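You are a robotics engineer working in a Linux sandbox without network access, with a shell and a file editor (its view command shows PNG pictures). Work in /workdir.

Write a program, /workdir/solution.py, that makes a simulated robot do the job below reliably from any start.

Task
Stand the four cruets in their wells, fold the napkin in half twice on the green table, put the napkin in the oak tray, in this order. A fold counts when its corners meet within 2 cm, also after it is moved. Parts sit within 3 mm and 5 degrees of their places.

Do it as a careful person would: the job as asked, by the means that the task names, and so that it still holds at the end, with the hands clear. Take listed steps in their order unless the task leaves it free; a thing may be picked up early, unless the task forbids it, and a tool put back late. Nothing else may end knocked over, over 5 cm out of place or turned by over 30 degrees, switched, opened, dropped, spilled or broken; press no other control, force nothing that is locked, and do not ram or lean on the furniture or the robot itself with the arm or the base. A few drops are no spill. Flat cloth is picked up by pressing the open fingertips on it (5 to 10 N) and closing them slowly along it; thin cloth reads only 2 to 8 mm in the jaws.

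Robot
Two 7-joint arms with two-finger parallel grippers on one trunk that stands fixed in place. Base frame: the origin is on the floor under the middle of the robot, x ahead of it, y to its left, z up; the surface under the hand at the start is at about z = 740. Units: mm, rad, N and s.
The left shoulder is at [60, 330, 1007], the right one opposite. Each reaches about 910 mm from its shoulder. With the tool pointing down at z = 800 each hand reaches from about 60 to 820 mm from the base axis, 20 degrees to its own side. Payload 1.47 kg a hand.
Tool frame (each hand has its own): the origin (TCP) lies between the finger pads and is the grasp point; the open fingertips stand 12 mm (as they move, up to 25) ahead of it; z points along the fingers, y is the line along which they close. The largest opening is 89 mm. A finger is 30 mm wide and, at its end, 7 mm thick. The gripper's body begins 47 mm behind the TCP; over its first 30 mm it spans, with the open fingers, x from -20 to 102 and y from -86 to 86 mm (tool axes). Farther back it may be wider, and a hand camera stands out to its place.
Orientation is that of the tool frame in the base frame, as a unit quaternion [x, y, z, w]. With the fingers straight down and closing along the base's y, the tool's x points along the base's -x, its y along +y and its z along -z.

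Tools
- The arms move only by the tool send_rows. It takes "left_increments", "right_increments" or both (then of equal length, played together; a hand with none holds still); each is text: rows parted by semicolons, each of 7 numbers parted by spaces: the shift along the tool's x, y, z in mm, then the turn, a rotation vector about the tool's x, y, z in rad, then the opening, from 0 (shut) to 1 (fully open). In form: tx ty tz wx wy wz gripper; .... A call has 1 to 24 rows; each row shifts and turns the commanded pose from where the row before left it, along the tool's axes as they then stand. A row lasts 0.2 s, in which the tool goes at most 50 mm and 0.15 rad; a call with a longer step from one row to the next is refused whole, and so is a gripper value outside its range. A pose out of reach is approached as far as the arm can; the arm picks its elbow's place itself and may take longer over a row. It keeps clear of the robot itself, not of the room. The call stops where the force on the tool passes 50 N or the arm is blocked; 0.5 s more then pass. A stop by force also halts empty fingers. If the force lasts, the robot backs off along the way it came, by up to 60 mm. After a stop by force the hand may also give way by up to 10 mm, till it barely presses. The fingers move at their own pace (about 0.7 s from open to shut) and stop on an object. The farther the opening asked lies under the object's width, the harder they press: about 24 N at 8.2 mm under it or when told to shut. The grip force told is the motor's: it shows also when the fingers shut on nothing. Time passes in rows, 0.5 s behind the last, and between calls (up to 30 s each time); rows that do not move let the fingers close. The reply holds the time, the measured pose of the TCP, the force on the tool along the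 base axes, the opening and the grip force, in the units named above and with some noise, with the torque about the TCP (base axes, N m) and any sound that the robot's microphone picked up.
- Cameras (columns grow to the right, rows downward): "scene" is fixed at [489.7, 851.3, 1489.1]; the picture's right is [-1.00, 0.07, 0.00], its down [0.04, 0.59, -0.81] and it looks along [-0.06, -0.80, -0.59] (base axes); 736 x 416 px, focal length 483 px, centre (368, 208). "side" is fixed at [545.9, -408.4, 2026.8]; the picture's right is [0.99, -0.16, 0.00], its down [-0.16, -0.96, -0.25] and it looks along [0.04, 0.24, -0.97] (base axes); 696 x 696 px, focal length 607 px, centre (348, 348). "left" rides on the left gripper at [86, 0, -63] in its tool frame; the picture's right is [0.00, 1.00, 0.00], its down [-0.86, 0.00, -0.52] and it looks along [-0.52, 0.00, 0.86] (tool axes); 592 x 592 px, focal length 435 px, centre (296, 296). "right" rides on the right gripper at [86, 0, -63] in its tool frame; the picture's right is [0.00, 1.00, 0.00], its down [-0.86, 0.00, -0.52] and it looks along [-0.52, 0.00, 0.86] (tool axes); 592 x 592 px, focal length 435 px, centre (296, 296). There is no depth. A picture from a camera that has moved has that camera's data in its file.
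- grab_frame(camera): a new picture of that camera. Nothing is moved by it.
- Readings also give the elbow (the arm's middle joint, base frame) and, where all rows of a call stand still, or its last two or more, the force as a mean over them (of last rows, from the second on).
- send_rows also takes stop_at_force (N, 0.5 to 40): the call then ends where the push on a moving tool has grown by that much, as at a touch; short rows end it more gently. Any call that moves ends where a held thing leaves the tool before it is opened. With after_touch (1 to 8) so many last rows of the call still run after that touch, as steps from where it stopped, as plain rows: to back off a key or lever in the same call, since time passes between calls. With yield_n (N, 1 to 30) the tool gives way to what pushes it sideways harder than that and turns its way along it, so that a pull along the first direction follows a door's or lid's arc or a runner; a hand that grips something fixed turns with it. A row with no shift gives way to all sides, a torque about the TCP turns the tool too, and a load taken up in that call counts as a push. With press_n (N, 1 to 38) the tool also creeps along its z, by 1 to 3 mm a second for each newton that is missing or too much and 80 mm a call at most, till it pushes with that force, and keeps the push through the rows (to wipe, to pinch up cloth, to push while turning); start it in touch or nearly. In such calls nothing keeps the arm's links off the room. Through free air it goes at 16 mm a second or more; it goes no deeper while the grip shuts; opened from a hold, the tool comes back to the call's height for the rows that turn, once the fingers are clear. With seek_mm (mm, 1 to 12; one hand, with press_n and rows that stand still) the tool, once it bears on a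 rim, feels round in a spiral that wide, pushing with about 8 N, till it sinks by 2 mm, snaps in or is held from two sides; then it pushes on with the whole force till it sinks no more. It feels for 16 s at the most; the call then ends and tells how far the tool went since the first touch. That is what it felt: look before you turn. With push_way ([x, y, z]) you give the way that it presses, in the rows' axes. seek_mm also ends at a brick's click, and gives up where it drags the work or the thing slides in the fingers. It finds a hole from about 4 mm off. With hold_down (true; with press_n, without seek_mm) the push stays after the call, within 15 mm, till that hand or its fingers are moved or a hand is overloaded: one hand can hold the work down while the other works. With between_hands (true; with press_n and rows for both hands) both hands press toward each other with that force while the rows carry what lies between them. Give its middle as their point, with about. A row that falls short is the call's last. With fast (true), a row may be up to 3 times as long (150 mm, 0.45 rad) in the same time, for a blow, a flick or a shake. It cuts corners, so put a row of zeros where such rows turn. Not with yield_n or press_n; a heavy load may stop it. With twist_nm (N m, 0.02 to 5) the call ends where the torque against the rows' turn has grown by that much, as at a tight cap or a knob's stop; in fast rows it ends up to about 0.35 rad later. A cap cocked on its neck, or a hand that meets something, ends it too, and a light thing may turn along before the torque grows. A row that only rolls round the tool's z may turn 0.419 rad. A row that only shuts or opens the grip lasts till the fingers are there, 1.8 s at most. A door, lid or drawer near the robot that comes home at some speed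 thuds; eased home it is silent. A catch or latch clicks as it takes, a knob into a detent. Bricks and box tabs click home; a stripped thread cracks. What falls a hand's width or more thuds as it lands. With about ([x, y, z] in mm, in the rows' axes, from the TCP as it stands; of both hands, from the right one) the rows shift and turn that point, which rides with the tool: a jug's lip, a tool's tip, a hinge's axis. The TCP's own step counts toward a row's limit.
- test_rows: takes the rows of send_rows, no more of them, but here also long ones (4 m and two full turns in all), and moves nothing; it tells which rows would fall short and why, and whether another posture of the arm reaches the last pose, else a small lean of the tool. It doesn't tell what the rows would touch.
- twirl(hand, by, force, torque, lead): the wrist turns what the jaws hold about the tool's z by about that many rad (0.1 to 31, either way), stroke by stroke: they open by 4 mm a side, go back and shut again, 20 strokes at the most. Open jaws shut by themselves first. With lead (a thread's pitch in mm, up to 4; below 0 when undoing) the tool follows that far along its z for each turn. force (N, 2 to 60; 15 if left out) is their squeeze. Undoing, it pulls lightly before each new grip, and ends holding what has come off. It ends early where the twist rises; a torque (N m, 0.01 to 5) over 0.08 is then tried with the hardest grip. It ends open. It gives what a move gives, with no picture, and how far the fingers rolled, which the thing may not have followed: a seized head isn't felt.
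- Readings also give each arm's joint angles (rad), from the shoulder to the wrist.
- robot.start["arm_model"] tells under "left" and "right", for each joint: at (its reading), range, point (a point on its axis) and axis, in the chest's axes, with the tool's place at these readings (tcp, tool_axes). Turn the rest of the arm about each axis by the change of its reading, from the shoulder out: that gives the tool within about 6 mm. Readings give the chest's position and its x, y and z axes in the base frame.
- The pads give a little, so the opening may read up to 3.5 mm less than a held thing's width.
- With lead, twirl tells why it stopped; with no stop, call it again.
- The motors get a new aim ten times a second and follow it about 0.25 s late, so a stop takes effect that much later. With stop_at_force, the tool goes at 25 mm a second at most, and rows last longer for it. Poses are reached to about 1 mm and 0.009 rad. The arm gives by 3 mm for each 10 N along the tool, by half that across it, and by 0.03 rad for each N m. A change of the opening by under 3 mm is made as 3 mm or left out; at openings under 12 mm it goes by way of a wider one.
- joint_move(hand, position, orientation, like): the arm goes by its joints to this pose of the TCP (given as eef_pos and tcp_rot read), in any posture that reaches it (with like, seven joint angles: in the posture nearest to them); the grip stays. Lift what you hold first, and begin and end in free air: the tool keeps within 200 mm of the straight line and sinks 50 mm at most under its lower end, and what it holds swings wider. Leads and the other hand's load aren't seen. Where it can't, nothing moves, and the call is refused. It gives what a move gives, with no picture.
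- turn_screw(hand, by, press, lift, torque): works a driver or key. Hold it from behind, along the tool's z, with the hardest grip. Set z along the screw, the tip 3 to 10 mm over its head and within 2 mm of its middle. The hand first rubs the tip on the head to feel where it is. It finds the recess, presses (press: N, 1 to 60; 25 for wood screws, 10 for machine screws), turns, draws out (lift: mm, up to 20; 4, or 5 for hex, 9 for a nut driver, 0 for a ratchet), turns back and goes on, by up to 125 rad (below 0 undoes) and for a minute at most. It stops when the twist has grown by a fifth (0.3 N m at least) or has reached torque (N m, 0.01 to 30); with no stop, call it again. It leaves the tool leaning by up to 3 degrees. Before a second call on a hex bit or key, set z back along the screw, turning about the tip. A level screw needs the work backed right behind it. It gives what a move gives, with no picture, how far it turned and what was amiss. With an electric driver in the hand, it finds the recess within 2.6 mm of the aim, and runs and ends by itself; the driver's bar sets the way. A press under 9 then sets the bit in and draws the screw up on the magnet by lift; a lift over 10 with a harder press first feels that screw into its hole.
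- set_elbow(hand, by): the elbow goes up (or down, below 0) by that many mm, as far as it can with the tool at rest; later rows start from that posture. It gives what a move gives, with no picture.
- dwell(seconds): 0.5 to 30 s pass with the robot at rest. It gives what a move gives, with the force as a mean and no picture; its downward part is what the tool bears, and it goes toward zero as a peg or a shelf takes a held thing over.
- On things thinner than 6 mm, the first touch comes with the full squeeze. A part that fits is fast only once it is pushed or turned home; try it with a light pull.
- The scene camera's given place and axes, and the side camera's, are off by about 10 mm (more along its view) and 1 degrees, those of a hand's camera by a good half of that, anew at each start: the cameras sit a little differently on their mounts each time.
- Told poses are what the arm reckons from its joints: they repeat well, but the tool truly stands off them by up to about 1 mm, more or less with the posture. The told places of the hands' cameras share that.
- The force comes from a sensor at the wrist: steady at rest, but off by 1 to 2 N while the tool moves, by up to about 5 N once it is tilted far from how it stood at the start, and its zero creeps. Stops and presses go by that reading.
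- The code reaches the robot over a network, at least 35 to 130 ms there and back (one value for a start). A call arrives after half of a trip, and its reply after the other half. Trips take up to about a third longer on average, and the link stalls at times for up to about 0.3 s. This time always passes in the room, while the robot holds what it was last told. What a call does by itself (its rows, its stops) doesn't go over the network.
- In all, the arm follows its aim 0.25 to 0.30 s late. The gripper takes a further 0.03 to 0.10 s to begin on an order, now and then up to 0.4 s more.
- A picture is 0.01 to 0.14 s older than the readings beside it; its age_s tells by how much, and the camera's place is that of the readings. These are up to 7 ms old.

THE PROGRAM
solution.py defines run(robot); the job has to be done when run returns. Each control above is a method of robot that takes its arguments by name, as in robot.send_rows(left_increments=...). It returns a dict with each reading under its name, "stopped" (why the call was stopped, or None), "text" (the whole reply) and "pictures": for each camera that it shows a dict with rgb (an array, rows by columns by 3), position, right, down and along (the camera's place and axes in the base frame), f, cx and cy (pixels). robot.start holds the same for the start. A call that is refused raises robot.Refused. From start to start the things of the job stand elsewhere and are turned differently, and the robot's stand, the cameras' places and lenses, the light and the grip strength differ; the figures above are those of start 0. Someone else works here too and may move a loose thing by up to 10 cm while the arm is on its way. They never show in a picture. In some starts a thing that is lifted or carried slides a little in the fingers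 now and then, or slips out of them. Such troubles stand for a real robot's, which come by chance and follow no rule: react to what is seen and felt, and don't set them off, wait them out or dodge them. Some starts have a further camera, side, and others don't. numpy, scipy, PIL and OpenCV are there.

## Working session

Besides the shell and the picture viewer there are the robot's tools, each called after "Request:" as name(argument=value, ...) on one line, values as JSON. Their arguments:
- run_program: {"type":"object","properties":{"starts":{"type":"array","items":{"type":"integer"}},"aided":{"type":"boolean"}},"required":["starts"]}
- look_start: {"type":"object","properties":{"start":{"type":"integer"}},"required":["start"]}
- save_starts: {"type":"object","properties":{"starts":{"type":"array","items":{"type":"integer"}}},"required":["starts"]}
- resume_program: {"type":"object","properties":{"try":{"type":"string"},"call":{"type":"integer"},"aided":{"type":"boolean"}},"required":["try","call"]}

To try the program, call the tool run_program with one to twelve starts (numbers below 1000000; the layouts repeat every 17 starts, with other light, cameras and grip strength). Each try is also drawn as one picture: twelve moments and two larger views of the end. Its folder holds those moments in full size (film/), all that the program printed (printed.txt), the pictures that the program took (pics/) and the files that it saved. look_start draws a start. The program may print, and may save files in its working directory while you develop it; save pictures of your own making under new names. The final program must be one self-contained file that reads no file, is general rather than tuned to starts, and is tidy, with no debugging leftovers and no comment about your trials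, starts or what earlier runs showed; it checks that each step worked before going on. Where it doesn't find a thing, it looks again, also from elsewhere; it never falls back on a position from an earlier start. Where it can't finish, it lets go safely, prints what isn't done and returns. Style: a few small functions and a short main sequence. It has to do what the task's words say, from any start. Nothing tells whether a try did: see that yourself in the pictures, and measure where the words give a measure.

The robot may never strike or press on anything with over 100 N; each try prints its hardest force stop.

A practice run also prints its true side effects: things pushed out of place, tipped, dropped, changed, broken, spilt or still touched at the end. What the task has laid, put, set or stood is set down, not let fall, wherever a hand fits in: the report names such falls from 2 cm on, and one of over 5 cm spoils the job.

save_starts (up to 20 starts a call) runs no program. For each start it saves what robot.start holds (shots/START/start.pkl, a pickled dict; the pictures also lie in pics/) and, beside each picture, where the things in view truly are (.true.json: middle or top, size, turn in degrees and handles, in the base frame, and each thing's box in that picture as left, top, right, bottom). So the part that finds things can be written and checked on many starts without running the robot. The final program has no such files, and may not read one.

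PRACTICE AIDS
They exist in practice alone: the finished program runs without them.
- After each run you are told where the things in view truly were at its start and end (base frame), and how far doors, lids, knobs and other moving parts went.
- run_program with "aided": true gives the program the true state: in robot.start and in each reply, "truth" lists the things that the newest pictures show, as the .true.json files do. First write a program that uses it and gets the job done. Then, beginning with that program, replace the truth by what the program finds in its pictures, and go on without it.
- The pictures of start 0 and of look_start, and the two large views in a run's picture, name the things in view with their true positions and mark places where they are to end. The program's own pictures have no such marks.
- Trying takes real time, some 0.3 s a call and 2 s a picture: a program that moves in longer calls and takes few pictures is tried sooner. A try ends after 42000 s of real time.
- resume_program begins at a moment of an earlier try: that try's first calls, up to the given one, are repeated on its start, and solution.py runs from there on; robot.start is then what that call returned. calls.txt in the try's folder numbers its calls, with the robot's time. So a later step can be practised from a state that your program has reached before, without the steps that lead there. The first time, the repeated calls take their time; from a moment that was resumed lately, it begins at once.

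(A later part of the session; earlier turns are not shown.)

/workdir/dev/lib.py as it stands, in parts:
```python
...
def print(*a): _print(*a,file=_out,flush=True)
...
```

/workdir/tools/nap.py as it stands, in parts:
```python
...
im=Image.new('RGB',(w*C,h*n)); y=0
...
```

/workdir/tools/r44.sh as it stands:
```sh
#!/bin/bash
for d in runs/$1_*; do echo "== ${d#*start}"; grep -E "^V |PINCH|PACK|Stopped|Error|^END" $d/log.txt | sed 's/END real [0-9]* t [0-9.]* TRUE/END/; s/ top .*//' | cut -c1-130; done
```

```bash
cd /workdir && cat dev/e44.py && cat dev/log.py | head -80 && cat src/a_core.py
```

```text
# second-fold pinch: readings and true geometry of each try
_rec={}
_th=thickness
def thickness(bot,hand):
    for h in SIDE: _rec[h]=[round(_th(bot,h),2),round(bot.now[h+'_grasp_force'])]
    return _th(bot,hand)
_bo=bear_on
def bear_on(b,sp,o,f):
    _bo(b,sp,o,f); _rec['at']={h:(b.pos(h)+b.rot(h).apply([0,0,tip(o)])) for h in sp}; _rec['F']=[b.now[h+'_force'][2] for h in sp]
_lp=lay_pack
def lay_pack(bot,scene):
    c=np.array(K['napkin']['own_corners']); _rec.clear(); s=scene.napkin.copy()
    held=_lp(bot,scene)
    u=unit(heading_of(s[1]+s[2]-s[0]-s[3])-90); v=np.cross(UP,u)
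    o=c[np.argsort(c@v)]; R,L=o[:2],o[2:]; pr=np.abs([(R[0]-R[1])@u,(L[0]-L[1])@u]); a=_rec['at']
    print('PINCH',held,'L',_rec[LEFT],'R',_rec[RIGHT],'layers',pr.round(),'in %.1f'%(a[RIGHT]@u-c.mean(0)@u),'side %.1f %.1f'%(a[LEFT]@v-c.mean(0)@v,a[RIGHT]@v-c.mean(0)@v),'z %.1f %.1f'%(a[LEFT][2]-TABLE,a[RIGHT][2]-TABLE),'F',np.round(_rec['F']))
    return held
def _run(robot):
    bot,scene=Bot(robot),Scene(); measure_tray(bot,scene)
    try:
        fold_once(bot,scene); fold_again(bot,scene); print('PACK',_nap()[:24]); put_in_tray(bot,scene)
    except Failed as e: print('Stopped',e)


# ======== dev
import time, os, json, sys, traceback
_out=open('log.txt','w'); _print=print
def print(*a): _print(*a,file=_out,flush=True)
np.set_printoptions(precision=1,suppress=True,linewidth=200)
_calls=[0]; _T0=time.time(); _truth=[None]; META=[]; K={}; _B=[None]; _stack=[]; _minel=[0]
def startno(): return int(os.getcwd().split('start')[-1].split('_')[0])
_call=Bot.call
def _logged(self,tool,**args):
    _B[0]=self
    try: st=_call(self,tool,**args)
    except Exception as e:
        _calls[0]+=1; print('  #',_calls[0],'REFUSED',tool,str(e)[:200]); raise
    _calls[0]+=1; r=self.now
    if tool=='grab_frame':
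        h=args['camera']; _truth[0]=r.get('truth')
        for t in _truth[0] or []:
            if 'centre' in t: K[t['name']]=t
        META.append(dict(call=_calls[0],hand=h,tag='/'.join(_stack),pos=r[h+'_eef_pos'],rot=r[h+'_tcp_rot'],gap=self.gap(h),truth=_truth[0],mount=self.mount[h].tolist())); json.dump(META,open('meta.json','w'))
    else:
        ex=[l[:110] for l in r['text'].split('\n') if not l.startswith(('left_','right_','chest','time_s','head pan')) and 'joints allow' not in l and 'stops so far' not in l and 'hardest press' not in l and not('as much as was asked' in l and _stack[-1] in('sink','set_down','put_fallen:sal','put_fallen:pep','put_fallen:vin','put_fallen:oil'))]
        if ex: print('  #',_calls[0],r.get('time_s'),_stack[-1:],ex,'ST=%s'%str(st)[:60] if st else '')
        _print(_calls[0],r['time_s'],_stack[-1:],tool,*['%s %s F %s gap %s %s el %s q %s'%(h[0],r[h+'_eef_pos'],r[h+'_force'],r[h+'_finger_gap'],r[h+'_grasp_force'],[int(x) for x in r[h+'_elbow']],[round(x,1) for x in r[h+'_joint angles']]) for h in SIDE if h+'_increments' in args or args.get('hand')==h],file=_all,flush=True)
    return st
_all=open('all.txt','w')
Bot.call=_logged
def _nap():
    t=K.get('napkin')
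    if not t: return ''
    c=np.array(t['own_corners']); d=lambda i,j:norm(c[i]-c[j])
    return 'TRUE pairs %.0f %.0f all %.0f top %.0f %s'%(d(0,3),d(1,2),max(d(i,j) for i in range(4) for j in range(4)),t['top_z'],c[:,:2].astype(int).tolist())
def _cr(c):
    t=K.get(c.name); return None if t is None else (np.array(t['centre'])-UP*c.height/2).round(1),t and t['tilt']
def _watch(name,report=None):
    if name not in globals(): return
    f=globals()[name]
    def g(*a,**k):
        _stack.append(name+''.join(':'+x.name[:3] for x in a if isinstance(x,Cruet)) if name not in('sink','set_down') else name)
        try: r=f(*a,**k)
        finally: _stack.pop()
        if report:
            try: print('%d t%.0f'%(_calls[0],_B[0].now['time_s']),name,*report(r,*a))
            except Exception as e: print('report',name,repr(e))
        return r
    globals()[name]=g
def _tray(s): return s.tray.round(1), K.get('oak tray') and (s.tray-np.r_[K['oak tray']['centre'][:2],K['oak tray']['yaw']+90]).round(1)
_watch('find_tray',lambda r,b,s:_tray(s)); _watch('measure_tray',lambda r,b,s:(*_tray(s),b.mount[RIGHT]))
_watch('survey_cruets',lambda r,b,s:(b.mount[LEFT],*[(c.name[:3],(s.feet[c]-(_cr(c)[0] if c.name in K else 0))[:2].round(1).tolist()) for c in s.feet]))
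_watch('approach',lambda r,b,s,c,h:(c.name[:3],h,r,s.feet.get(c),*_cr(c)))
_watch('take',lambda r,b,s,c,h:(c.name[:3],h,r,b.gap(h),None if r is None else (foot_held(b,h,r)-_cr(c)[0])[:2]))
_watch('set_down',lambda r,b,s,c,h,*a:(s.feet.get(c),))
_watch('secure',lambda r,b,h,c,hold:(r,) if r else (r,b.gap(h),b.now[h+'_grasp_force'],b.pos(h),*_cr(c)))
_watch('sink',lambda r,b,w,l,f:(r,'hold',l,'z %.1f'%(foot_held(b,RIGHT,l)[2]-FLOOR),'xy',(foot_held(b,RIGHT,l)-w)[:2],'el',b.now['right_elbow']))
_watch('insert',lambda r,b,s,c,h:(c.name[:3],r,*(((_cr(c)[0]-well_of(np.r_[K['oak tray']['centre'][:2],K['oak tray']['yaw']+90],c)),_cr(c)[1]) if c.name in K else ())))
_watch('stands_in',lambda r,v,c,w:(c.name[:3],r))
_watch('spot_cloth',lambda r,v,s,z:(None,) if r[0] is None else (r[0][:,:2].round().astype(int).tolist(),lengths(r[0]).round(),'%.2f'%r[1],_nap()))
_watch('squeeze',lambda r,b,sp,*a:[(h[0],b.gap(h),b.now[h+'_grasp_force']) for h in sp]); _watch('is_neat',lambda r,*a:(r,))
_watch('spot_fallen',lambda r,v,c,p:(c.name[:3],None if r[0] is None else r,*_cr(c))); _watch('take_fallen',lambda r,b,c,h,p,ro:(h,r,b.gap(h),b.now[h+'_joint angles'])); _watch('put_fallen',lambda r,b,c,h,p,ro:(h,r,p))
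for _n in('seen_in_well','look_around','carry','seat','find_cruet','lay','find_napkin','stand_cruets','fold_once','fold_again','put_in_tray','let_go','pinch','release','bear_on','lay_strip','lay_pack','take_pack'): _watch(_n)
_watch('smooth',lambda *a:('SM',))
STEPS=tuple((globals()[f.__name__],n) for f,n in STEPS)
_run=run
def run(robot):
    try: _run(robot)
    except Exception: print(traceback.format_exc())
    print('END real %.0f'%(time.time()-_T0),'t',_B[0].now['time_s'],_nap())
"""Stand four cruets in their wells, fold the napkin in half twice and lay it in the tray."""
from copy import copy
from dataclasses import dataclass, field, replace

import cv2
import numpy as np
from scipy.optimize import least_squares
from scipy.spatial.transform import Rotation as Rot

LEFT, RIGHT = "left", "right"
SIDE = {LEFT: 1, RIGHT: -1}
OTHER = {LEFT: RIGHT, RIGHT: LEFT}
SHOULDER = {LEFT: np.array([60.0, 330.0]), RIGHT: np.array([60.0, -330.0])}
REACH = 685.0           # from the shoulder, with the fingers pointing down
OPEN = 88.9
TABLE = 740.0
ALOFT = TABLE + 175     # at this height a hand and its load clear all that stands on the table
PARK = {LEFT: ((380, 560, 1020), 90, 0), RIGHT: ((500, -230, 1080), -90, 90)}      # place, yaw, tuck
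UP = np.array([0.0, 0.0, 1.0])
norm = np.linalg.norm

TRAY_SIZE = 320.0, 240.0
RIM, FLOOR = TABLE + 24, TABLE + 8      # top of the tray; floor of its wells and of its compartment
WELLS_AHEAD = 120.0                     # of the tray's middle
COMPARTMENT_AHEAD = -36.0
NAPKIN = 340.0


@dataclass(frozen=True)
class Cruet:
    name: str
    colour: str
    radius: float
    shoulder: float     # height up to which it has that radius
    top: float          # radius of its cap or cork
    height: float
    well: float         # place of its well in the row

    @property
    def shaker(self):
        return self.name.endswith("shaker")


CRUETS = (Cruet("salt shaker", "white", 14.0, 58.0, 10.0, 62.0, 97.0),
          Cruet("pepper shaker", "black", 17.0, 62.0, 13.0, 66.0, 42.0),
          Cruet("vinegar cruet", "red", 20.5, 49.5, 9.1, 90.5, -19.0),
          Cruet("oil cruet", "yellow", 24.0, 49.5, 9.1, 90.5, -87.0))


@dataclass
class Scene:
    """What has been seen of the things of the job."""
    tray: np.ndarray = None                         # x, y, yaw
    feet: dict = field(default_factory=dict)        # of the cruets that wait their turn
    left_at: dict = field(default_factory=dict)     # where a hand last had to do with each cruet
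    taken: tuple = None                             # position and rotation of the hand that took the last one
    table: object = None                            # a view of the table between the arms
    napkin: np.ndarray = None                       # corners of its outline
    straight: float = 0.0                           # share of that outline that runs straight from corner to corner


class Failed(Exception):
    """A step could not be finished."""


# ---------------------------------------------------------------- geometry (mm, degrees)

def unit(heading):
    return np.array([np.cos(np.radians(heading)), np.sin(np.radians(heading)), 0.0])


def heading_of(vector):
    return np.degrees(np.arctan2(vector[1], vector[0]))


def wrap(angle):
    return (angle + 180) % 360 - 180


def at(point, z):
    return np.array([point[0], point[1], z], float)


def down(yaw, lean=0.0, toward=0.0):
    """Fingers down, the camera on the side opposite to yaw, the tips leaning toward a heading."""
    tilt = Rot.from_rotvec(unit(toward - 90) * np.radians(lean))
    return tilt * Rot.from_euler("z", yaw, degrees=True) * Rot.from_quat([0, 1, 0, 0])


def tip(gap):
    """How far the fingertips stand ahead of the TCP at an opening."""
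    return np.sqrt(55 ** 2 - (gap / 2 - 9) ** 2) - 30


# ---------------------------------------------------------------- motion

class Bot:
    """The robot with its newest readings; moves are given as poses in the base frame."""

    def __init__(self, robot):
        self.robot = robot
        self.now = dict(robot.start)
        self.asked = {hand: min(OPEN, self.gap(hand)) for hand in SIDE}
        self.mount = {hand: np.zeros(6) for hand in SIDE}

    def pos(self, hand):
        return np.array(self.now[hand + "_eef_pos"], float)

    def rot(self, hand):
        return Rot.from_quat(self.now[hand + "_tcp_rot"])

    def gap(self, hand):
        return self.now[hand + "_finger_gap"]

    def call(self, tool, **args):
        reply = getattr(self.robot, tool)(**args)
        self.now.update(reply)
        return reply.get("stopped")

    def look(self, hand):
        self.call("grab_frame", camera=hand)
        return View(self.now["pictures"][hand], self.mount[hand])

    def play(self, paths, **options):
        """Run {hand: [(position, rotation, opening), ...]}; gives why it was stopped, or None."""
        last = {hand: (self.pos(hand), self.rot(hand)) for hand in paths}
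        for first in range(0, len(next(iter(paths.values()))), 24):
            args = {}
            for hand, path in paths.items():
                rows = []
                for pos, rot, gap in path[first:first + 24]:
                    back = last[hand][1].inv()
                    row = [*back.apply(pos - last[hand][0]), *(back * rot).as_rotvec(), min(1, gap / OPEN)]
                    rows.append(" ".join(f"{value:.4f}" for value in row))
                    last[hand], self.asked[hand] = (pos, rot), gap
                args[hand + "_increments"] = ";".join(rows)
            stopped = self.call("send_rows", **args, **options)
            if stopped:
                return stopped
        return None

    def line(self, goals, step=35.0, **options):
        """Go straight to {hand: (position, rotation, opening)}; None leaves a part as it is."""
        legs, rows = {}, 1
        for hand, (pos, rot, gap) in goals.items():
            shift = np.zeros(3) if pos is None else pos - self.pos(hand)
            turn = np.zeros(3) if rot is None else (rot * self.rot(hand).inv()).as_rotvec()
            legs[hand] = shift, turn, self.asked[hand] if gap is None else gap
            rows = max(rows, int(np.ceil(max(norm(shift) / step, norm(turn) / 0.13))))
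        return self.play({hand: [(self.pos(hand) + shift * t, Rot.from_rotvec(turn * t) * self.rot(hand), gap)
                                 for t in np.arange(1, rows + 1) / rows]
                          for hand, (shift, turn, gap) in legs.items()}, **options)

    def go(self, hand, pos=None, rot=None, gap=None, **options):
        return self.line({hand: (pos, rot, gap)}, **options)

    def grip(self, hands, gaps, **options):
        return self.play({hand: [(self.pos(hand), self.rot(hand), gap) for gap in gaps] for hand in hands}, **options)

    def arm(self, hand, joints):
        """The TCP, the tool's axes and the elbow at these joint angles."""
        model = self.robot.start["arm_model"][hand]
        turn, shift, points = np.eye(3), np.array(self.robot.start["chest position"], float), []
        for point, axis, angle in zip(model["point"], model["axis"], np.subtract(joints, model["at"])):
            points.append(turn @ point + shift)
            turn = turn @ cv2.Rodrigues(np.multiply(axis, angle / norm(axis)))[0]
            shift = points[-1] - turn @ point
        return turn @ model["tcp"] + shift, turn @ np.transpose(model["tool_axes"]), points[3]

    def posture(self, hand, pos, rot, tuck):
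        """Joint angles for a pose, with the elbow tucked in by that much toward the other arm."""
        bearing = heading_of(pos[:2] - SHOULDER[hand])
        inward = unit(bearing - 90 * SIDE[hand])[:2]
        roll = wrap(SIDE[hand] * (heading_of(rot.apply([1, 0, 0])) - bearing))
        swivel = tuck / 150
        usual = np.array([np.radians(-SIDE[hand] * bearing) + swivel, 0.5, -swivel, 1.8, 0, 1, np.radians(roll)])

        def misfit(joints):
            tcp, axes, elbow = self.arm(hand, joints)
            return np.r_[tcp - pos, 300 * cv2.Rodrigues(rot.as_matrix() @ axes.T)[0].ravel(),
                         0.05 * ((elbow[:2] - SHOULDER[hand]) @ inward - tuck), joints - usual]
        lowest = np.where((np.arange(7) == 1) & (tuck != 0), 0.05, -np.inf)
        joints = least_squares(misfit, usual, bounds=(lowest, np.inf), max_nfev=40).x
        return np.radians(wrap(np.degrees(joints)))

    def legs(self, hand, pos, rot, tuck):
        """Poses and postures on the way to a pose: the joints turn evenly, unless the tool would dip or stray."""
        postures = np.array(self.now[hand + "_joint angles"]), self.posture(hand, pos, rot, tuck)
        count, legs = int(np.abs(postures[1] - postures[0])[:6].max() / 0.5) + 2, []
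        for point, like in zip(np.linspace(self.pos(hand), pos, count)[1:-1], np.linspace(*postures, count)[1:-1]):
            tcp, axes, _ = self.arm(hand, like)
            safe = tcp[2] > ALOFT + 20 and norm((tcp - point)[:2]) < 110
            legs.append((tcp, Rot.from_matrix(axes), like) if safe else (point, down(heading_of(-axes[:, 0])), like))
        return legs + [(pos, rot, postures[1])]

    def swing(self, hand, pos, rot, tuck=0.0):
        """Go by the joints, above all that stands on the table. Where a load slips out, it ends and tells so."""
        if self.pos(hand)[2] < ALOFT - 15:
            self.go(hand, at(self.pos(hand), ALOFT))
        for point, turned, like in self.legs(hand, np.array(pos, float), rot, tuck):
            try:
                stopped = self.call("joint_move", hand=hand, position=point.tolist(),
                                    orientation=turned.as_quat().tolist(), like=like.tolist())
            except self.robot.Refused:
                stopped = self.go(hand, point, turned)
            if stopped and "left the tool" not in stopped:
                raise Failed(f"the {hand} arm met something on its way")
            if stopped:
                return stopped
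        return None

    def park(self, hand):
        """Get this hand out of the other one's way."""
        pos, yaw, tuck = PARK[hand]
        if SIDE[hand] * (self.pos(hand)[1] - pos[1]) < -10 or self.pos(hand)[2] < ALOFT - 15:
            self.swing(hand, pos, down(yaw), tuck)

    def look_from(self, hand, pos, yaw, tuck=0.0):
        self.park(OTHER[hand])
        self.swing(hand, pos, down(yaw), tuck)
        return self.look(hand)
```

```bash
cd /workdir && for n in 16 17 18 19 20 21 22 23 24 25 26 27 28 29 30 31 32 33 34 35 36 37 38 39 40 41; do echo "--- e$n: $(grep -E '^def |^VAR|^V *=|^P *=' dev/e$n.py | cut -c1-170 | tr '\n' ';' | cut -c1-300)"; done; tools/r44.sh 085 | grep -A4 -B1 "PINCH False" | head -50
```

```text
--- e16: def _topple(bot,scene,c,rng):;def stand_cruet(bot,scene,c,near):;def stands_in(view,c,well,tol):;
--- e17: def snap(bot,name,cams=('scene','left')):;def _run(robot):;
--- e18: def snap(bot,name,cams=('left',)):;def _run(robot):;
--- e19: def _run(robot):;
--- e20: def _run(robot):;
--- e21: def _run(robot):;
--- e22: def _run(robot):;
--- e23: def _run(robot):;
--- e24: def _run(robot):;
--- e25: def _run(robot):;
--- e26: def _run(robot):;
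--- e27: def _run(robot):;
--- e28: def lay2(bot, ends, rots, heading, lean, aheads, heights, ts, gap=24, up=3):;def _peek(bot,tag):;def _run(robot):;
--- e29: def _peek(bot,tag):;def _run(robot):;
--- e30: def _run(robot):;
--- e31: def _peek(bot,tag):;def _run(robot):;
--- e32: def _peek(bot,tag):;def thickness(bot,hand):;def _run(robot):;
--- e33: def _pinch2(bot,scene,inset,lean,F,take):;def _run(robot):;
--- e34: def _peek(bot,tag,cams=('scene',)):;def _run(robot):;
--- e35: def _peek(bot,tag,cams=('right',)):;def _run(robot):;
--- e36: def _snap(bot,tag):;def _pinch2(bot,scene,i,inset=16.5,lean=14,F=16,op=48,rows=6,take=False):;def _run(robot):;
--- e37: def _snap(bot,tag):;def _stroke(bot,spots,gaps,force):;def _pinch2(bot,scene,i,inset=22,lean=14,F=8,op=48,rows=6,dy=0):;def _run(robot):;
--- e38: def thickness(b,h):;def _run(robot):;
--- e39: def _true(bot,tag=None):;def _pinch2(bot,scene,i,lean=14,F=16,op=48,rows=6,inset=22):;def _run(robot):;
--- e40: def thickness(b,h):;def _run(robot):;
--- e41: def lay(bot, ends, rots, heading, lean):;def _run(robot):;
== 3605
PINCH False L [2.54, 20] R [1.82, 19] layers [2. 6.] in 13.5 side 24.1 24.6 z 3.5 6.9 F [10. 10.]
PINCH True L [2.54, 20] R [3.44, 20] layers [1. 6.] in 7.1 side 21.8 22.5 z 3.0 7.0 F [10. 10.]
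PACK TRUE pairs 5 5 all 7 top
END pairs 2 27 all 27
== 3610
--
== 3614
PINCH False L [2.71, 28] R [2.26, 21] layers [1. 2.] in 27.2 side 4.7 4.5 z 2.7 4.8 F [ 9. 10.]
PINCH True L [2.65, 25] R [3.38, 17] layers [2. 3.] in 24.8 side 2.1 1.2 z 2.5 5.0 F [ 8. 10.]
PACK TRUE pairs 9 6 all 13 to
END pairs 5 2 all 7
== 3641
--
== 3654
PINCH False L [2.88, 27] R [2.04, 20] layers [2. 1.] in 24.7 side -0.5 -1.9 z 3.2 5.1 F [10. 10.]
PINCH True L [2.89, 27] R [3.6, 28] layers [3. 4.] in 24.7 side 0.7 0.9 z 3.1 5.2 F [ 9. 10.]
PACK TRUE pairs 26 2 all 29 t
END pairs 8 2 all 12
== 3666
--
== 3670
PINCH False L [3.19, 28] R [1.39, 17] layers [2. 3.] in 22.4 side -1.7 -2.4 z 3.2 5.0 F [10. 10.]
PINCH True L [2.81, 28] R [3.08, 22] layers [ 1. 11.] in 27.7 side 5.6 6.4 z 3.1 4.4 F [10.  9.]
Stopped the corners of the second fold do not meet
END pairs 8 49 all 49
== 3676
```

```bash
cd /workdir && cat dev/e39.py dev/e40.py dev/e37.py | cut -c1-220; ls runs | sed 's/_.*//' | uniq | tail -30 | tr '\n' ' '; cat src/e_cloth.py
```

```text
from PIL import Image
STARTS=[3516,3518,3521,3523,3527,3540,3525,3528,3530,3533,3535,3538]
def _true(bot,tag=None):
    r=bot.robot.grab_frame(camera='right')
    if tag: Image.fromarray(np.asarray(r['pictures']['right']['rgb'],np.uint8)).save('pk_%s_right.png'%tag)
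    t=[t for t in r['truth'] if t['name']=='napkin']
    return np.array(t[0]['own_corners']) if t else np.full((4,3),np.nan)

def _pinch2(bot,scene,i,lean=14,F=16,op=48,rows=6,inset=22):
    far_right, far_left, near_left, near_right = scene.napkin
    yaw = heading_of(far_left + near_left - far_right - near_right) - 90
    middle, half = scene.napkin.mean(axis=0), np.mean(lengths(scene.napkin)[1::2]) / 2
    u=unit(yaw); v=unit(yaw+90)
    far, near = middle + u * (half - 18) + UP * 1.8 + v*(0.14*F), middle - u * (half - inset) + UP * (15*np.sin(np.radians(lean))-1.1) - v*(0.15*F)
    spots = {LEFT: (far, down(yaw + 180, 10, yaw + 180), 0), RIGHT: (near, down(yaw, lean, yaw), 0)}
    c=np.array(K['napkin']['own_corners'])
    pro=((c[2]-c[1])@u,(c[3]-c[0])@u); edge=(c[0]+c[1])@u/2
    bot.swing(LEFT, far + [30, 200, 190], down(yaw + 180), -180)
    bot.swing(RIGHT, near + UP * 130, down(yaw), -35)
    bot.go(LEFT, far + UP * 130)
    rec={}; b=bot
    bear_on(bot,spots,op,F)
    rec['corner']=(b.pos(RIGHT)+b.rot(RIGHT).apply([15,0,tip(op)]))@u-edge
    rec['side']=[b.pos(RIGHT)@v-(c[0]+c[1])@v/2,b.pos(RIGHT)@v-(c[2]+c[3])@v/2,b.pos(LEFT)@v-c.mean(0)@v]
    t0=bot.now['time_s']
    slide(bot,spots,0,rows,F); dt=bot.now['time_s']-t0
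    squeeze(bot,spots)
    d=(_true(bot)-c)@v*[1,-1,-1,1]
    bot.play({hand: [(bot.pos(hand) + UP * 18, bot.rot(hand), 0)] * 5 for hand in spots})
    rec['g']=[(b.gap(x),round(b.now[x+'_grasp_force'])) for x in SIDE]; _true(b,'a%d'%i)
    print('PINCH',json.dumps(dict(i=i,v=[inset,lean,F,op,rows],pro=np.round(pro).tolist(),corner=round(rec['corner'],1),side=np.round(rec['side']).tolist(),g=rec['g'],d=np.round(d).tolist(),dt=round(dt,1))))
    bot.line({hand: (bot.pos(hand) - UP * 17, None, None) for hand in spots}, step=6)
    bot.grip(spots, [0, 0], press_n=10)
    slide(bot, spots, op + 10, 3, 10)
    release(bot, spots, UP * 40, op + 10)
    bot.go(LEFT, bot.pos(LEFT) + [0, 350, 30])

def _run(robot):
    k=STARTS.index(startno())
    bot,scene=Bot(robot),Scene(); measure_tray(bot,scene)
    try:
        flatten(bot,scene,WHOLE)
        if not lay_strip(bot,scene): print('V nostrip'); return
        for i in range(NT):
            flatten(bot,scene,STRIP)
            _pinch2(bot,scene,i,**VAR[(i+k)%len(VAR)])
        find_napkin(bot,scene,STRIP)
    except Failed as e: print('Stopped',e)

_th=thickness
def thickness(b,h):
    r=_th(b,h)
    if 'take_middle' not in _stack: print('V',('c' if 'take_crease' in _stack else '')+h[0],'%.1f@%d'%(b.gap(h),b.now[h+'_grasp_force']))
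    return r
_watch('take_middle'); _watch('take_crease')
def _run(robot):
    bot,scene=Bot(robot),Scene(); measure_tray(bot,scene)
    try:
        lay_strip(bot,scene); fold_again(bot,scene)
        put_in_tray(bot,scene); print('V done')
    except Failed as e: print('Stopped',e)

from PIL import Image
STARTS=[3516,3518,3521,3523,3527,3540,3525,3528,3530,3533,3535,3538]
def _snap(bot,tag):
    r=bot.robot.grab_frame(camera='right')
    Image.fromarray(np.asarray(r['pictures']['right']['rgb'],np.uint8)).save('pk_%s_right.png'%tag)

def _stroke(bot,spots,gaps,force):
    bot.play({h:[(bot.pos(h)+bot.rot(h).apply([0,0,tip(bot.asked[h])-tip(g)])+[0.1*(-1)**r,0,0],bot.rot(h),g) for r,g in enumerate(gaps)] for h in spots},press_n=force)

def _pinch2(bot,scene,i,inset=22,lean=14,F=8,op=48,rows=6,dy=0):
    far_right, far_left, near_left, near_right = scene.napkin
    yaw = heading_of(far_left + near_left - far_right - near_right) - 90
    middle, half = scene.napkin.mean(axis=0), np.mean(lengths(scene.napkin)[1::2]) / 2
    u=unit(yaw); v=unit(yaw+90)
    far, near = middle + u * (half - 18) + UP * 1.8 + v*(0.14*F-1+dy), middle - u * (half - inset) + UP * max(1,2.5*lean/14) - v*(0.15*F+1-dy)
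    spots = {LEFT: (far, down(yaw + 180, 10, yaw + 180), 0), RIGHT: (near, down(yaw, lean, yaw), 0)}
    c=np.array(K['napkin']['own_corners'])
    pro=((c[2]-c[1])@u,(c[3]-c[0])@u); edge=(c[0]+c[1])@u/2
    bot.swing(LEFT, far + [30, 200, 190], down(yaw + 180), -180)
    bot.swing(RIGHT, near + UP * 130, down(yaw), -35)
    bot.go(LEFT, far + UP * 130)
    rec={}; b=bot
    bear_on(bot,spots,op,F)
    rec['corner']=(b.pos(RIGHT)+b.rot(RIGHT).apply([15,0,tip(op)]))@u-edge
    rec['side']=[b.pos(RIGHT)@v-(c[0]+c[1])@v/2,b.pos(RIGHT)@v-(c[2]+c[3])@v/2,b.pos(LEFT)@v-c.mean(0)@v]
    _stroke(bot,spots,[*np.linspace(op,0,rows+1)[1:],0],F)
    squeeze(bot,spots)
    low={h:bot.pos(h) for h in spots}
    bot.play({hand: [(bot.pos(hand) + UP * 18, bot.rot(hand), 0)] * 5 for hand in spots})
    rec['g']=[(b.gap(x),round(b.now[x+'_grasp_force'])) for x in SIDE]; _snap(b,'a%d'%i)
    print('PINCH',json.dumps(dict(i=i,v=[inset,lean,F,op,rows,dy],pro=np.round(pro).tolist(),corner=round(rec['corner'],1),side=np.round(rec['side']).tolist(),g=rec['g'])))
    bot.line({h:(low[h]+UP*1,None,None) for h in spots},step=6)
    bot.grip(spots,[0,0],press_n=6)
    _stroke(bot,spots,[*np.linspace(0,op+4,rows+1)[1:],op+4],6)
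    _snap(b,'u%d'%i)
    bot.line({h:(bot.pos(h)+UP*40,None,None) for h in spots},step=20)
    upright = {hand: down(heading_of(bot.rot(hand).apply([-1, 0, 0]))) for hand in spots}
    bot.line({hand: (at(bot.pos(hand), ALOFT), upright[hand], OPEN) for hand in spots})
    bot.go(LEFT, bot.pos(LEFT) + [0, 350, 30])

def _run(robot):
    k=STARTS.index(startno())
    bot,scene=Bot(robot),Scene(); measure_tray(bot,scene)
    try:
        flatten(bot,scene,WHOLE)
        if not lay_strip(bot,scene): print('V nostrip'); return
        for i in range(NT):
            flatten(bot,scene,STRIP)
            _pinch2(bot,scene,i,**VAR[(i+k)%len(VAR)])
        find_napkin(bot,scene,STRIP)
    except Failed as e: print('Stopped',e)
056 057 058 059 060 061 062 063 064 065 066 067 068 069 070 071 072 073 074 075 076 077 078 079 080 081 082 083 084 085 

def cloth_outline(corners, z):
    """Points along the sides of a four-cornered piece of cloth, and their normals."""
    corners = np.c_[np.reshape(corners, (4, 2)), np.full(4, z)]
    sides = np.roll(corners, -1, axis=0) - corners
    points = corners[:, None] + sides[:, None] * np.linspace(0.04, 0.96, 30)[:, None]
    return points.reshape(-1, 3), np.repeat(np.cross(sides, UP) / norm(sides, axis=1, keepdims=True), 30, axis=0)


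def lengths(corners):
    """Of the far, left, near and right side."""
    return norm(np.roll(corners, -1, axis=0) - corners, axis=1)


def excess(corners, size):
    """By how much each side is longer than that of flat cloth of this size; opposite sides share a column."""
    return lengths(corners).reshape(2, 2) - size[::-1] + 2


def fit_cloth(view, size, z):
    """Corners (far right, far left, near left, near right) of blue cloth of about this size, or None;
    and the share of the straight lines between them that its edges follow."""
    def blue(colours):
        return 1.3 * colours[..., 2] - colours[..., 1]
    usual = np.median(blue(view.image))
    score, (*middle, yaw) = spot_rectangle(view, lambda colours: np.clip(blue(colours) - usual, -0.05, 0.45),
                                           size, z, np.arange(-45, 45, 3))
    if score < 0.13:
        return None, 0.0
    guess = [middle + (unit(yaw) * size[0] * ahead + unit(yaw + 90) * size[1] * left)[:2] / 2
             for ahead, left in ((1, -1), (1, 1), (-1, 1), (-1, -1))]
    corners, share = fit([view], lambda _, values: cloth_outline(values, z), np.ravel(guess), 12.0, (14, 8, 4, 3))
    return np.c_[corners.reshape(4, 2), np.full(4, z)], share


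def spot_cloth(view, size, z):
    """The best outline of cloth that lies flat, or else is shortened by a ridge along or across it."""
    best = -np.inf, None, 0.0
    for ridge in ((0, 0), (25, 0), (0, 25)):
        corners, share = fit_cloth(view, np.subtract(size, ridge), z)
        merit = -np.inf if corners is None else share - excess(corners, size).max() / 200 - sum(ridge) / 800
        if merit > best[0]:
            best = merit, corners, share
    return best[1:]
```

```bash
cd /workdir && cat tools/nap.py; ls runs/085_start3670/pics | head -30; ls -d runs/08[34]*3676 runs/08[34]*3680 runs/08[34]*3691; head -c 1500 runs/083_start3676/calls.txt
```

```text
# montage of the napkin looks of unaided tries, rectified to the table
import sys, json, glob, os, numpy as np, cv2
sys.path.insert(0,'/workdir')
from PIL import Image, ImageDraw
from solution_v8 import View, TABLE
rows=[]
for d in sys.argv[1:]:
    row=[]
    for f in sorted(glob.glob(f'/workdir/runs/{d}/pics/*_right.png')):
        j=json.load(open(f[:-4]+'.json'))
        if abs(j['position'][2]-1183)<6 and j['along'][0]<-0.4 or abs(j['position'][2]-1183)<6 and abs(j['along'][1])<0.05:
            j['rgb']=np.array(Image.open(f).convert('RGB')); v=View(j,np.zeros(6))
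            X,Y=np.meshgrid(np.arange(360,660,1.4),np.arange(-220,240,1.4),indexing='ij')
            p=v.pixels(np.stack([X,Y,X*0+TABLE+2],-1)).astype(np.float32)
            t=Image.fromarray(cv2.remap(j['rgb'],p,None,cv2.INTER_LINEAR)); ImageDraw.Draw(t).text((3,3),d[-4:]+' '+os.path.basename(f)[:3],fill=(255,255,0)); row.append(t)
    rows.append(row[1:])
w,h=rows[0][0].size; C=5; n=sum((len(r)+C-1)//C for r in rows)
im=Image.new('RGB',(w*C,h*n)); y=0
for r in rows:
    for i,t in enumerate(r): im.paste(t,(w*(i%C),h*(y+i//C)))
    y+=(len(r)+C-1)//C
im.save('/tmp/nap.png')
000_left.json
000_left.png
000_right.json
000_right.png
000_scene.json
000_scene.png
000_side.json
000_side.png
008_right.json
008_right.png
013_right.json
013_right.png
015_right.json
015_right.png
018_right.json
018_right.png
020_right.json
020_right.png
022_right.json
022_right.png
025_right.json
025_right.png
032_right.json
032_right.png
060_right.json
060_right.png
095_right.json
095_right.png
114_right.json
114_right.png
runs/083_start3676
runs/084_start3680
runs/084_start3691
1 1.4 s joint_move
2 2.6 s joint_move
3 3.8 s joint_move
4 5.0 s joint_move
5 6.2 s joint_move
6 7.9 s joint_move
7 9.2 s joint_move
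8 10.5 s joint_move
9 10.6 s grab_frame
10 12.0 s joint_move
11 13.4 s joint_move
12 14.7 s joint_move
13 15.5 s send_rows
14 15.5 s grab_frame
15 18.7 s send_rows
16 18.8 s grab_frame
17 22.3 s send_rows
18 22.4 s grab_frame
19 24.5 s send_rows
20 24.6 s grab_frame
21 27.6 s send_rows
22 27.6 s grab_frame
23 30.7 s send_rows
24 30.8 s grab_frame
25 32.8 s send_rows
26 34.0 s joint_move
27 35.4 s joint_move
28 36.5 s joint_move
29 38.5 s joint_move
30 39.6 s joint_move
31 41.2 s joint_move
32 41.2 s grab_frame
33 43.4 s joint_move
34 46.3 s joint_move
35 46.4 s grab_frame
36 53.9 s joint_move
37 55.0 s send_rows
38 55.1 s grab_frame
39 56.0 s send_rows
40 59.2 s send_rows
41 59.3 s grab_frame
42 60.1 s send_rows
43 61.9 s send_rows
44 62.0 s grab_frame
45 63.0 s send_rows
46 63.0 s grab_frame
47 63.8 s send_rows
48 65.6 s send_rows
49 65.7 s grab_frame
50 69.1 s send_rows
51 70.0 s send_rows
52 71.4 s send_rows
53 73.7 s joint_move
54 76.0 s joint_move
55 77.3 s joint_move
56 79.3 s joint_move
57 80.6 s joint_move
58 81.5 s send_rows
59 81.6 s grab_frame
60 82.5 s send_rows
61 86.5 s send_rows
62 86.5 s grab_frame
63 87.3 s send_rows
64 88.7 s send_rows
65 88.8 s grab_frame
66 89.8 s send_rows
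67 89.8 s grab_frame
68 90.8 s send_rows
69 92.7 s send_rows
70 92.8 s grab_frame
71 94.2 s send_rows
72 95.3 s joint_move
73 96.5 s joint_move
74 98.1 s 
```

```bash
cd /workdir && python3 tools/nap.py 085_start3670 083_start3676 084_start3680 084_start3691 && python3 -c "
from PIL import Image; im=Image.open('/tmp/nap.png'); print(im.size)"
```

```text
(1645, 860)
```

View /tmp/nap.png

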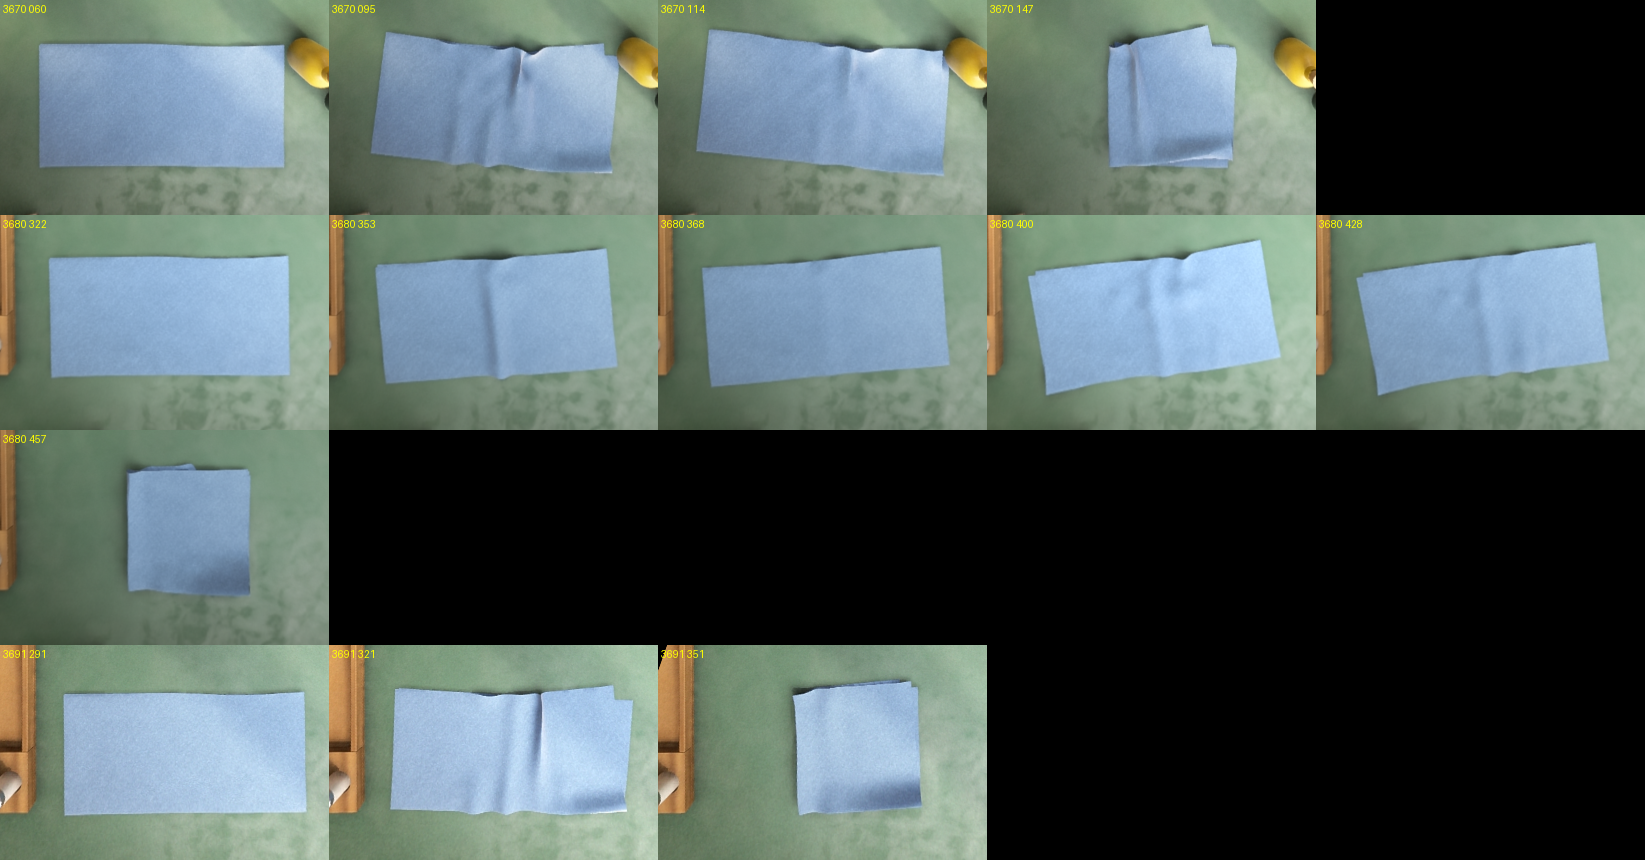

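```bash
cd /workdir && ls runs/*/pk_a0_right.png | sed 's/_start.*//' | uniq -c; for r in $(ls runs/*/pk_a0_right.png | sed 's/_start.*//' | uniq | tail -3); do echo $r; grep -h PINCH ${r}_*/log.txt | head -4 | cut -c1-200; done
```

```text
      1 runs/060
      1 runs/061
     12 runs/062
     12 runs/063
     12 runs/066
runs/062
PINCH {"i": 0, "v": [23, 14, 16, 48, 6], "pro": [-2.0, -2.0], "corner": 12.3, "side": [3.0, 3.0, -2.0], "g": [[3.3, 21], [4.4, 21]]}
PINCH {"i": 1, "v": [31, 14, 16, 48, 6], "pro": [-2.0, -0.0], "corner": 22.9, "side": [6.0, 6.0, 2.0], "g": [[3.0, 20], [3.0, 21]]}
PINCH {"i": 2, "v": [23, 14, 8, 48, 6], "pro": [-1.0, -0.0], "corner": 14.2, "side": [-3.0, -5.0, -7.0], "g": [[3.0, 21], [4.1, 21]]}
PINCH {"i": 3, "v": [23, 0, 16, 48, 6], "pro": [1.0, -8.0], "corner": 8.8, "side": [7.0, -0.0, -1.0], "g": [[3.0, 21], [1.9, 19]]}
runs/063
PINCH {"i": 0, "v": [22, 14, 8, 48, 6, 0], "pro": [0.0, -2.0], "corner": 7.8, "side": [-1.0, -3.0, -2.0], "g": [[3.0, 22], [3.0, 18]]}
PINCH {"i": 1, "v": [22, 14, 8, 66, 9, 0], "pro": [-0.0, -2.0], "corner": 10.9, "side": [-1.0, -9.0, -4.0], "g": [[3.3, 20], [11.8, 20]]}
PINCH {"i": 2, "v": [22, 14, 16, 48, 6, 0], "pro": [-2.0, -1.0], "corner": 8.3, "side": [-51.0, -55.0, -52.0], "g": [[3.0, 21], [13.3, 20]]}
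PINCH {"i": 3, "v": [22, 14, 8, 48, 6, 0], "pro": [-2.0, -4.0], "corner": 5.8, "side": [-57.0, -63.0, -59.0], "g": [[1.9, 16], [2.2, 21]]}
runs/066
PINCH {"i": 0, "v": [22, 14, 16, 48, 6], "pro": [-1.0, -2.0], "corner": 10.5, "side": [1.0, 1.0, 1.0], "g": [[3.0, 22], [3.7, 21]], "d": [20.0, 14.0, 12.0, 21.0], "dt": 3.6}
PINCH {"i": 1, "v": [22, 14, 16, 48, 1], "pro": [-1.0, -0.0], "corner": 13.2, "side": [-0.0, -1.0, -3.0], "g": [[3.3, 21], [4.4, 20]], "d": [22.0, 16.0, 18.0, 29.0], "dt": 1.6}
PINCH {"i": 0, "v": [22, 14, 16, 48, 1], "pro": [-4.0, -1.0], "corner": 9.6, "side": [-2.0, 2.0, 0.0], "g": [[2.9, 22], [2.5, 17]], "d": [22.0, 15.0, 13.0, 28.0], "dt": 1.6}
PINCH {"i": 0, "v": [22, 14, 28, 48, 3], "pro": [-2.0, -2.0], "corner": 12.9, "side": [1.0, 2.0, 1.0], "g": [[2.8, 21], [3.7, 21]], "d": [28.0, 12.0, 12.0, 30.0], "dt": 6.7}
```

```bash
cd /workdir && cat > /tmp/m66.py <<'E'
import glob, json, re
from PIL import Image, ImageDraw
tiles=[]
for d in sorted(glob.glob('/workdir/runs/066_*')):
    for l in open(d+'/log.txt'):
        if l.startswith('PINCH'):
            j=json.loads(l[6:].replace('NaN','null'))
            try: im=Image.open(d+'/pk_a%d_right.png'%j['i']).resize((236,236))
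            except Exception: continue
            dr=ImageDraw.Draw(im); dr.text((2,2),'%s/%d g%s c%s'%(d[-4:],j['i'],j['g'][1],j['corner']),fill=(255,255,0)); dr.text((2,14),str(j['d'])+str(j['v'][2:]),fill=(255,255,0))
            tiles.append((j['g'][1][0],im))
tiles.sort(key=lambda t:t[0]); print(len(tiles))
C=7; tiles=tiles[:35]
im=Image.new('RGB',(236*C,236*((len(tiles)+C-1)//C)))
for i,(_,t) in enumerate(tiles): im.paste(t,(236*(i%C),236*(i//C)))
im.save('/tmp/m66.png')
E
python3 /tmp/m66.py
```

```text
60
```

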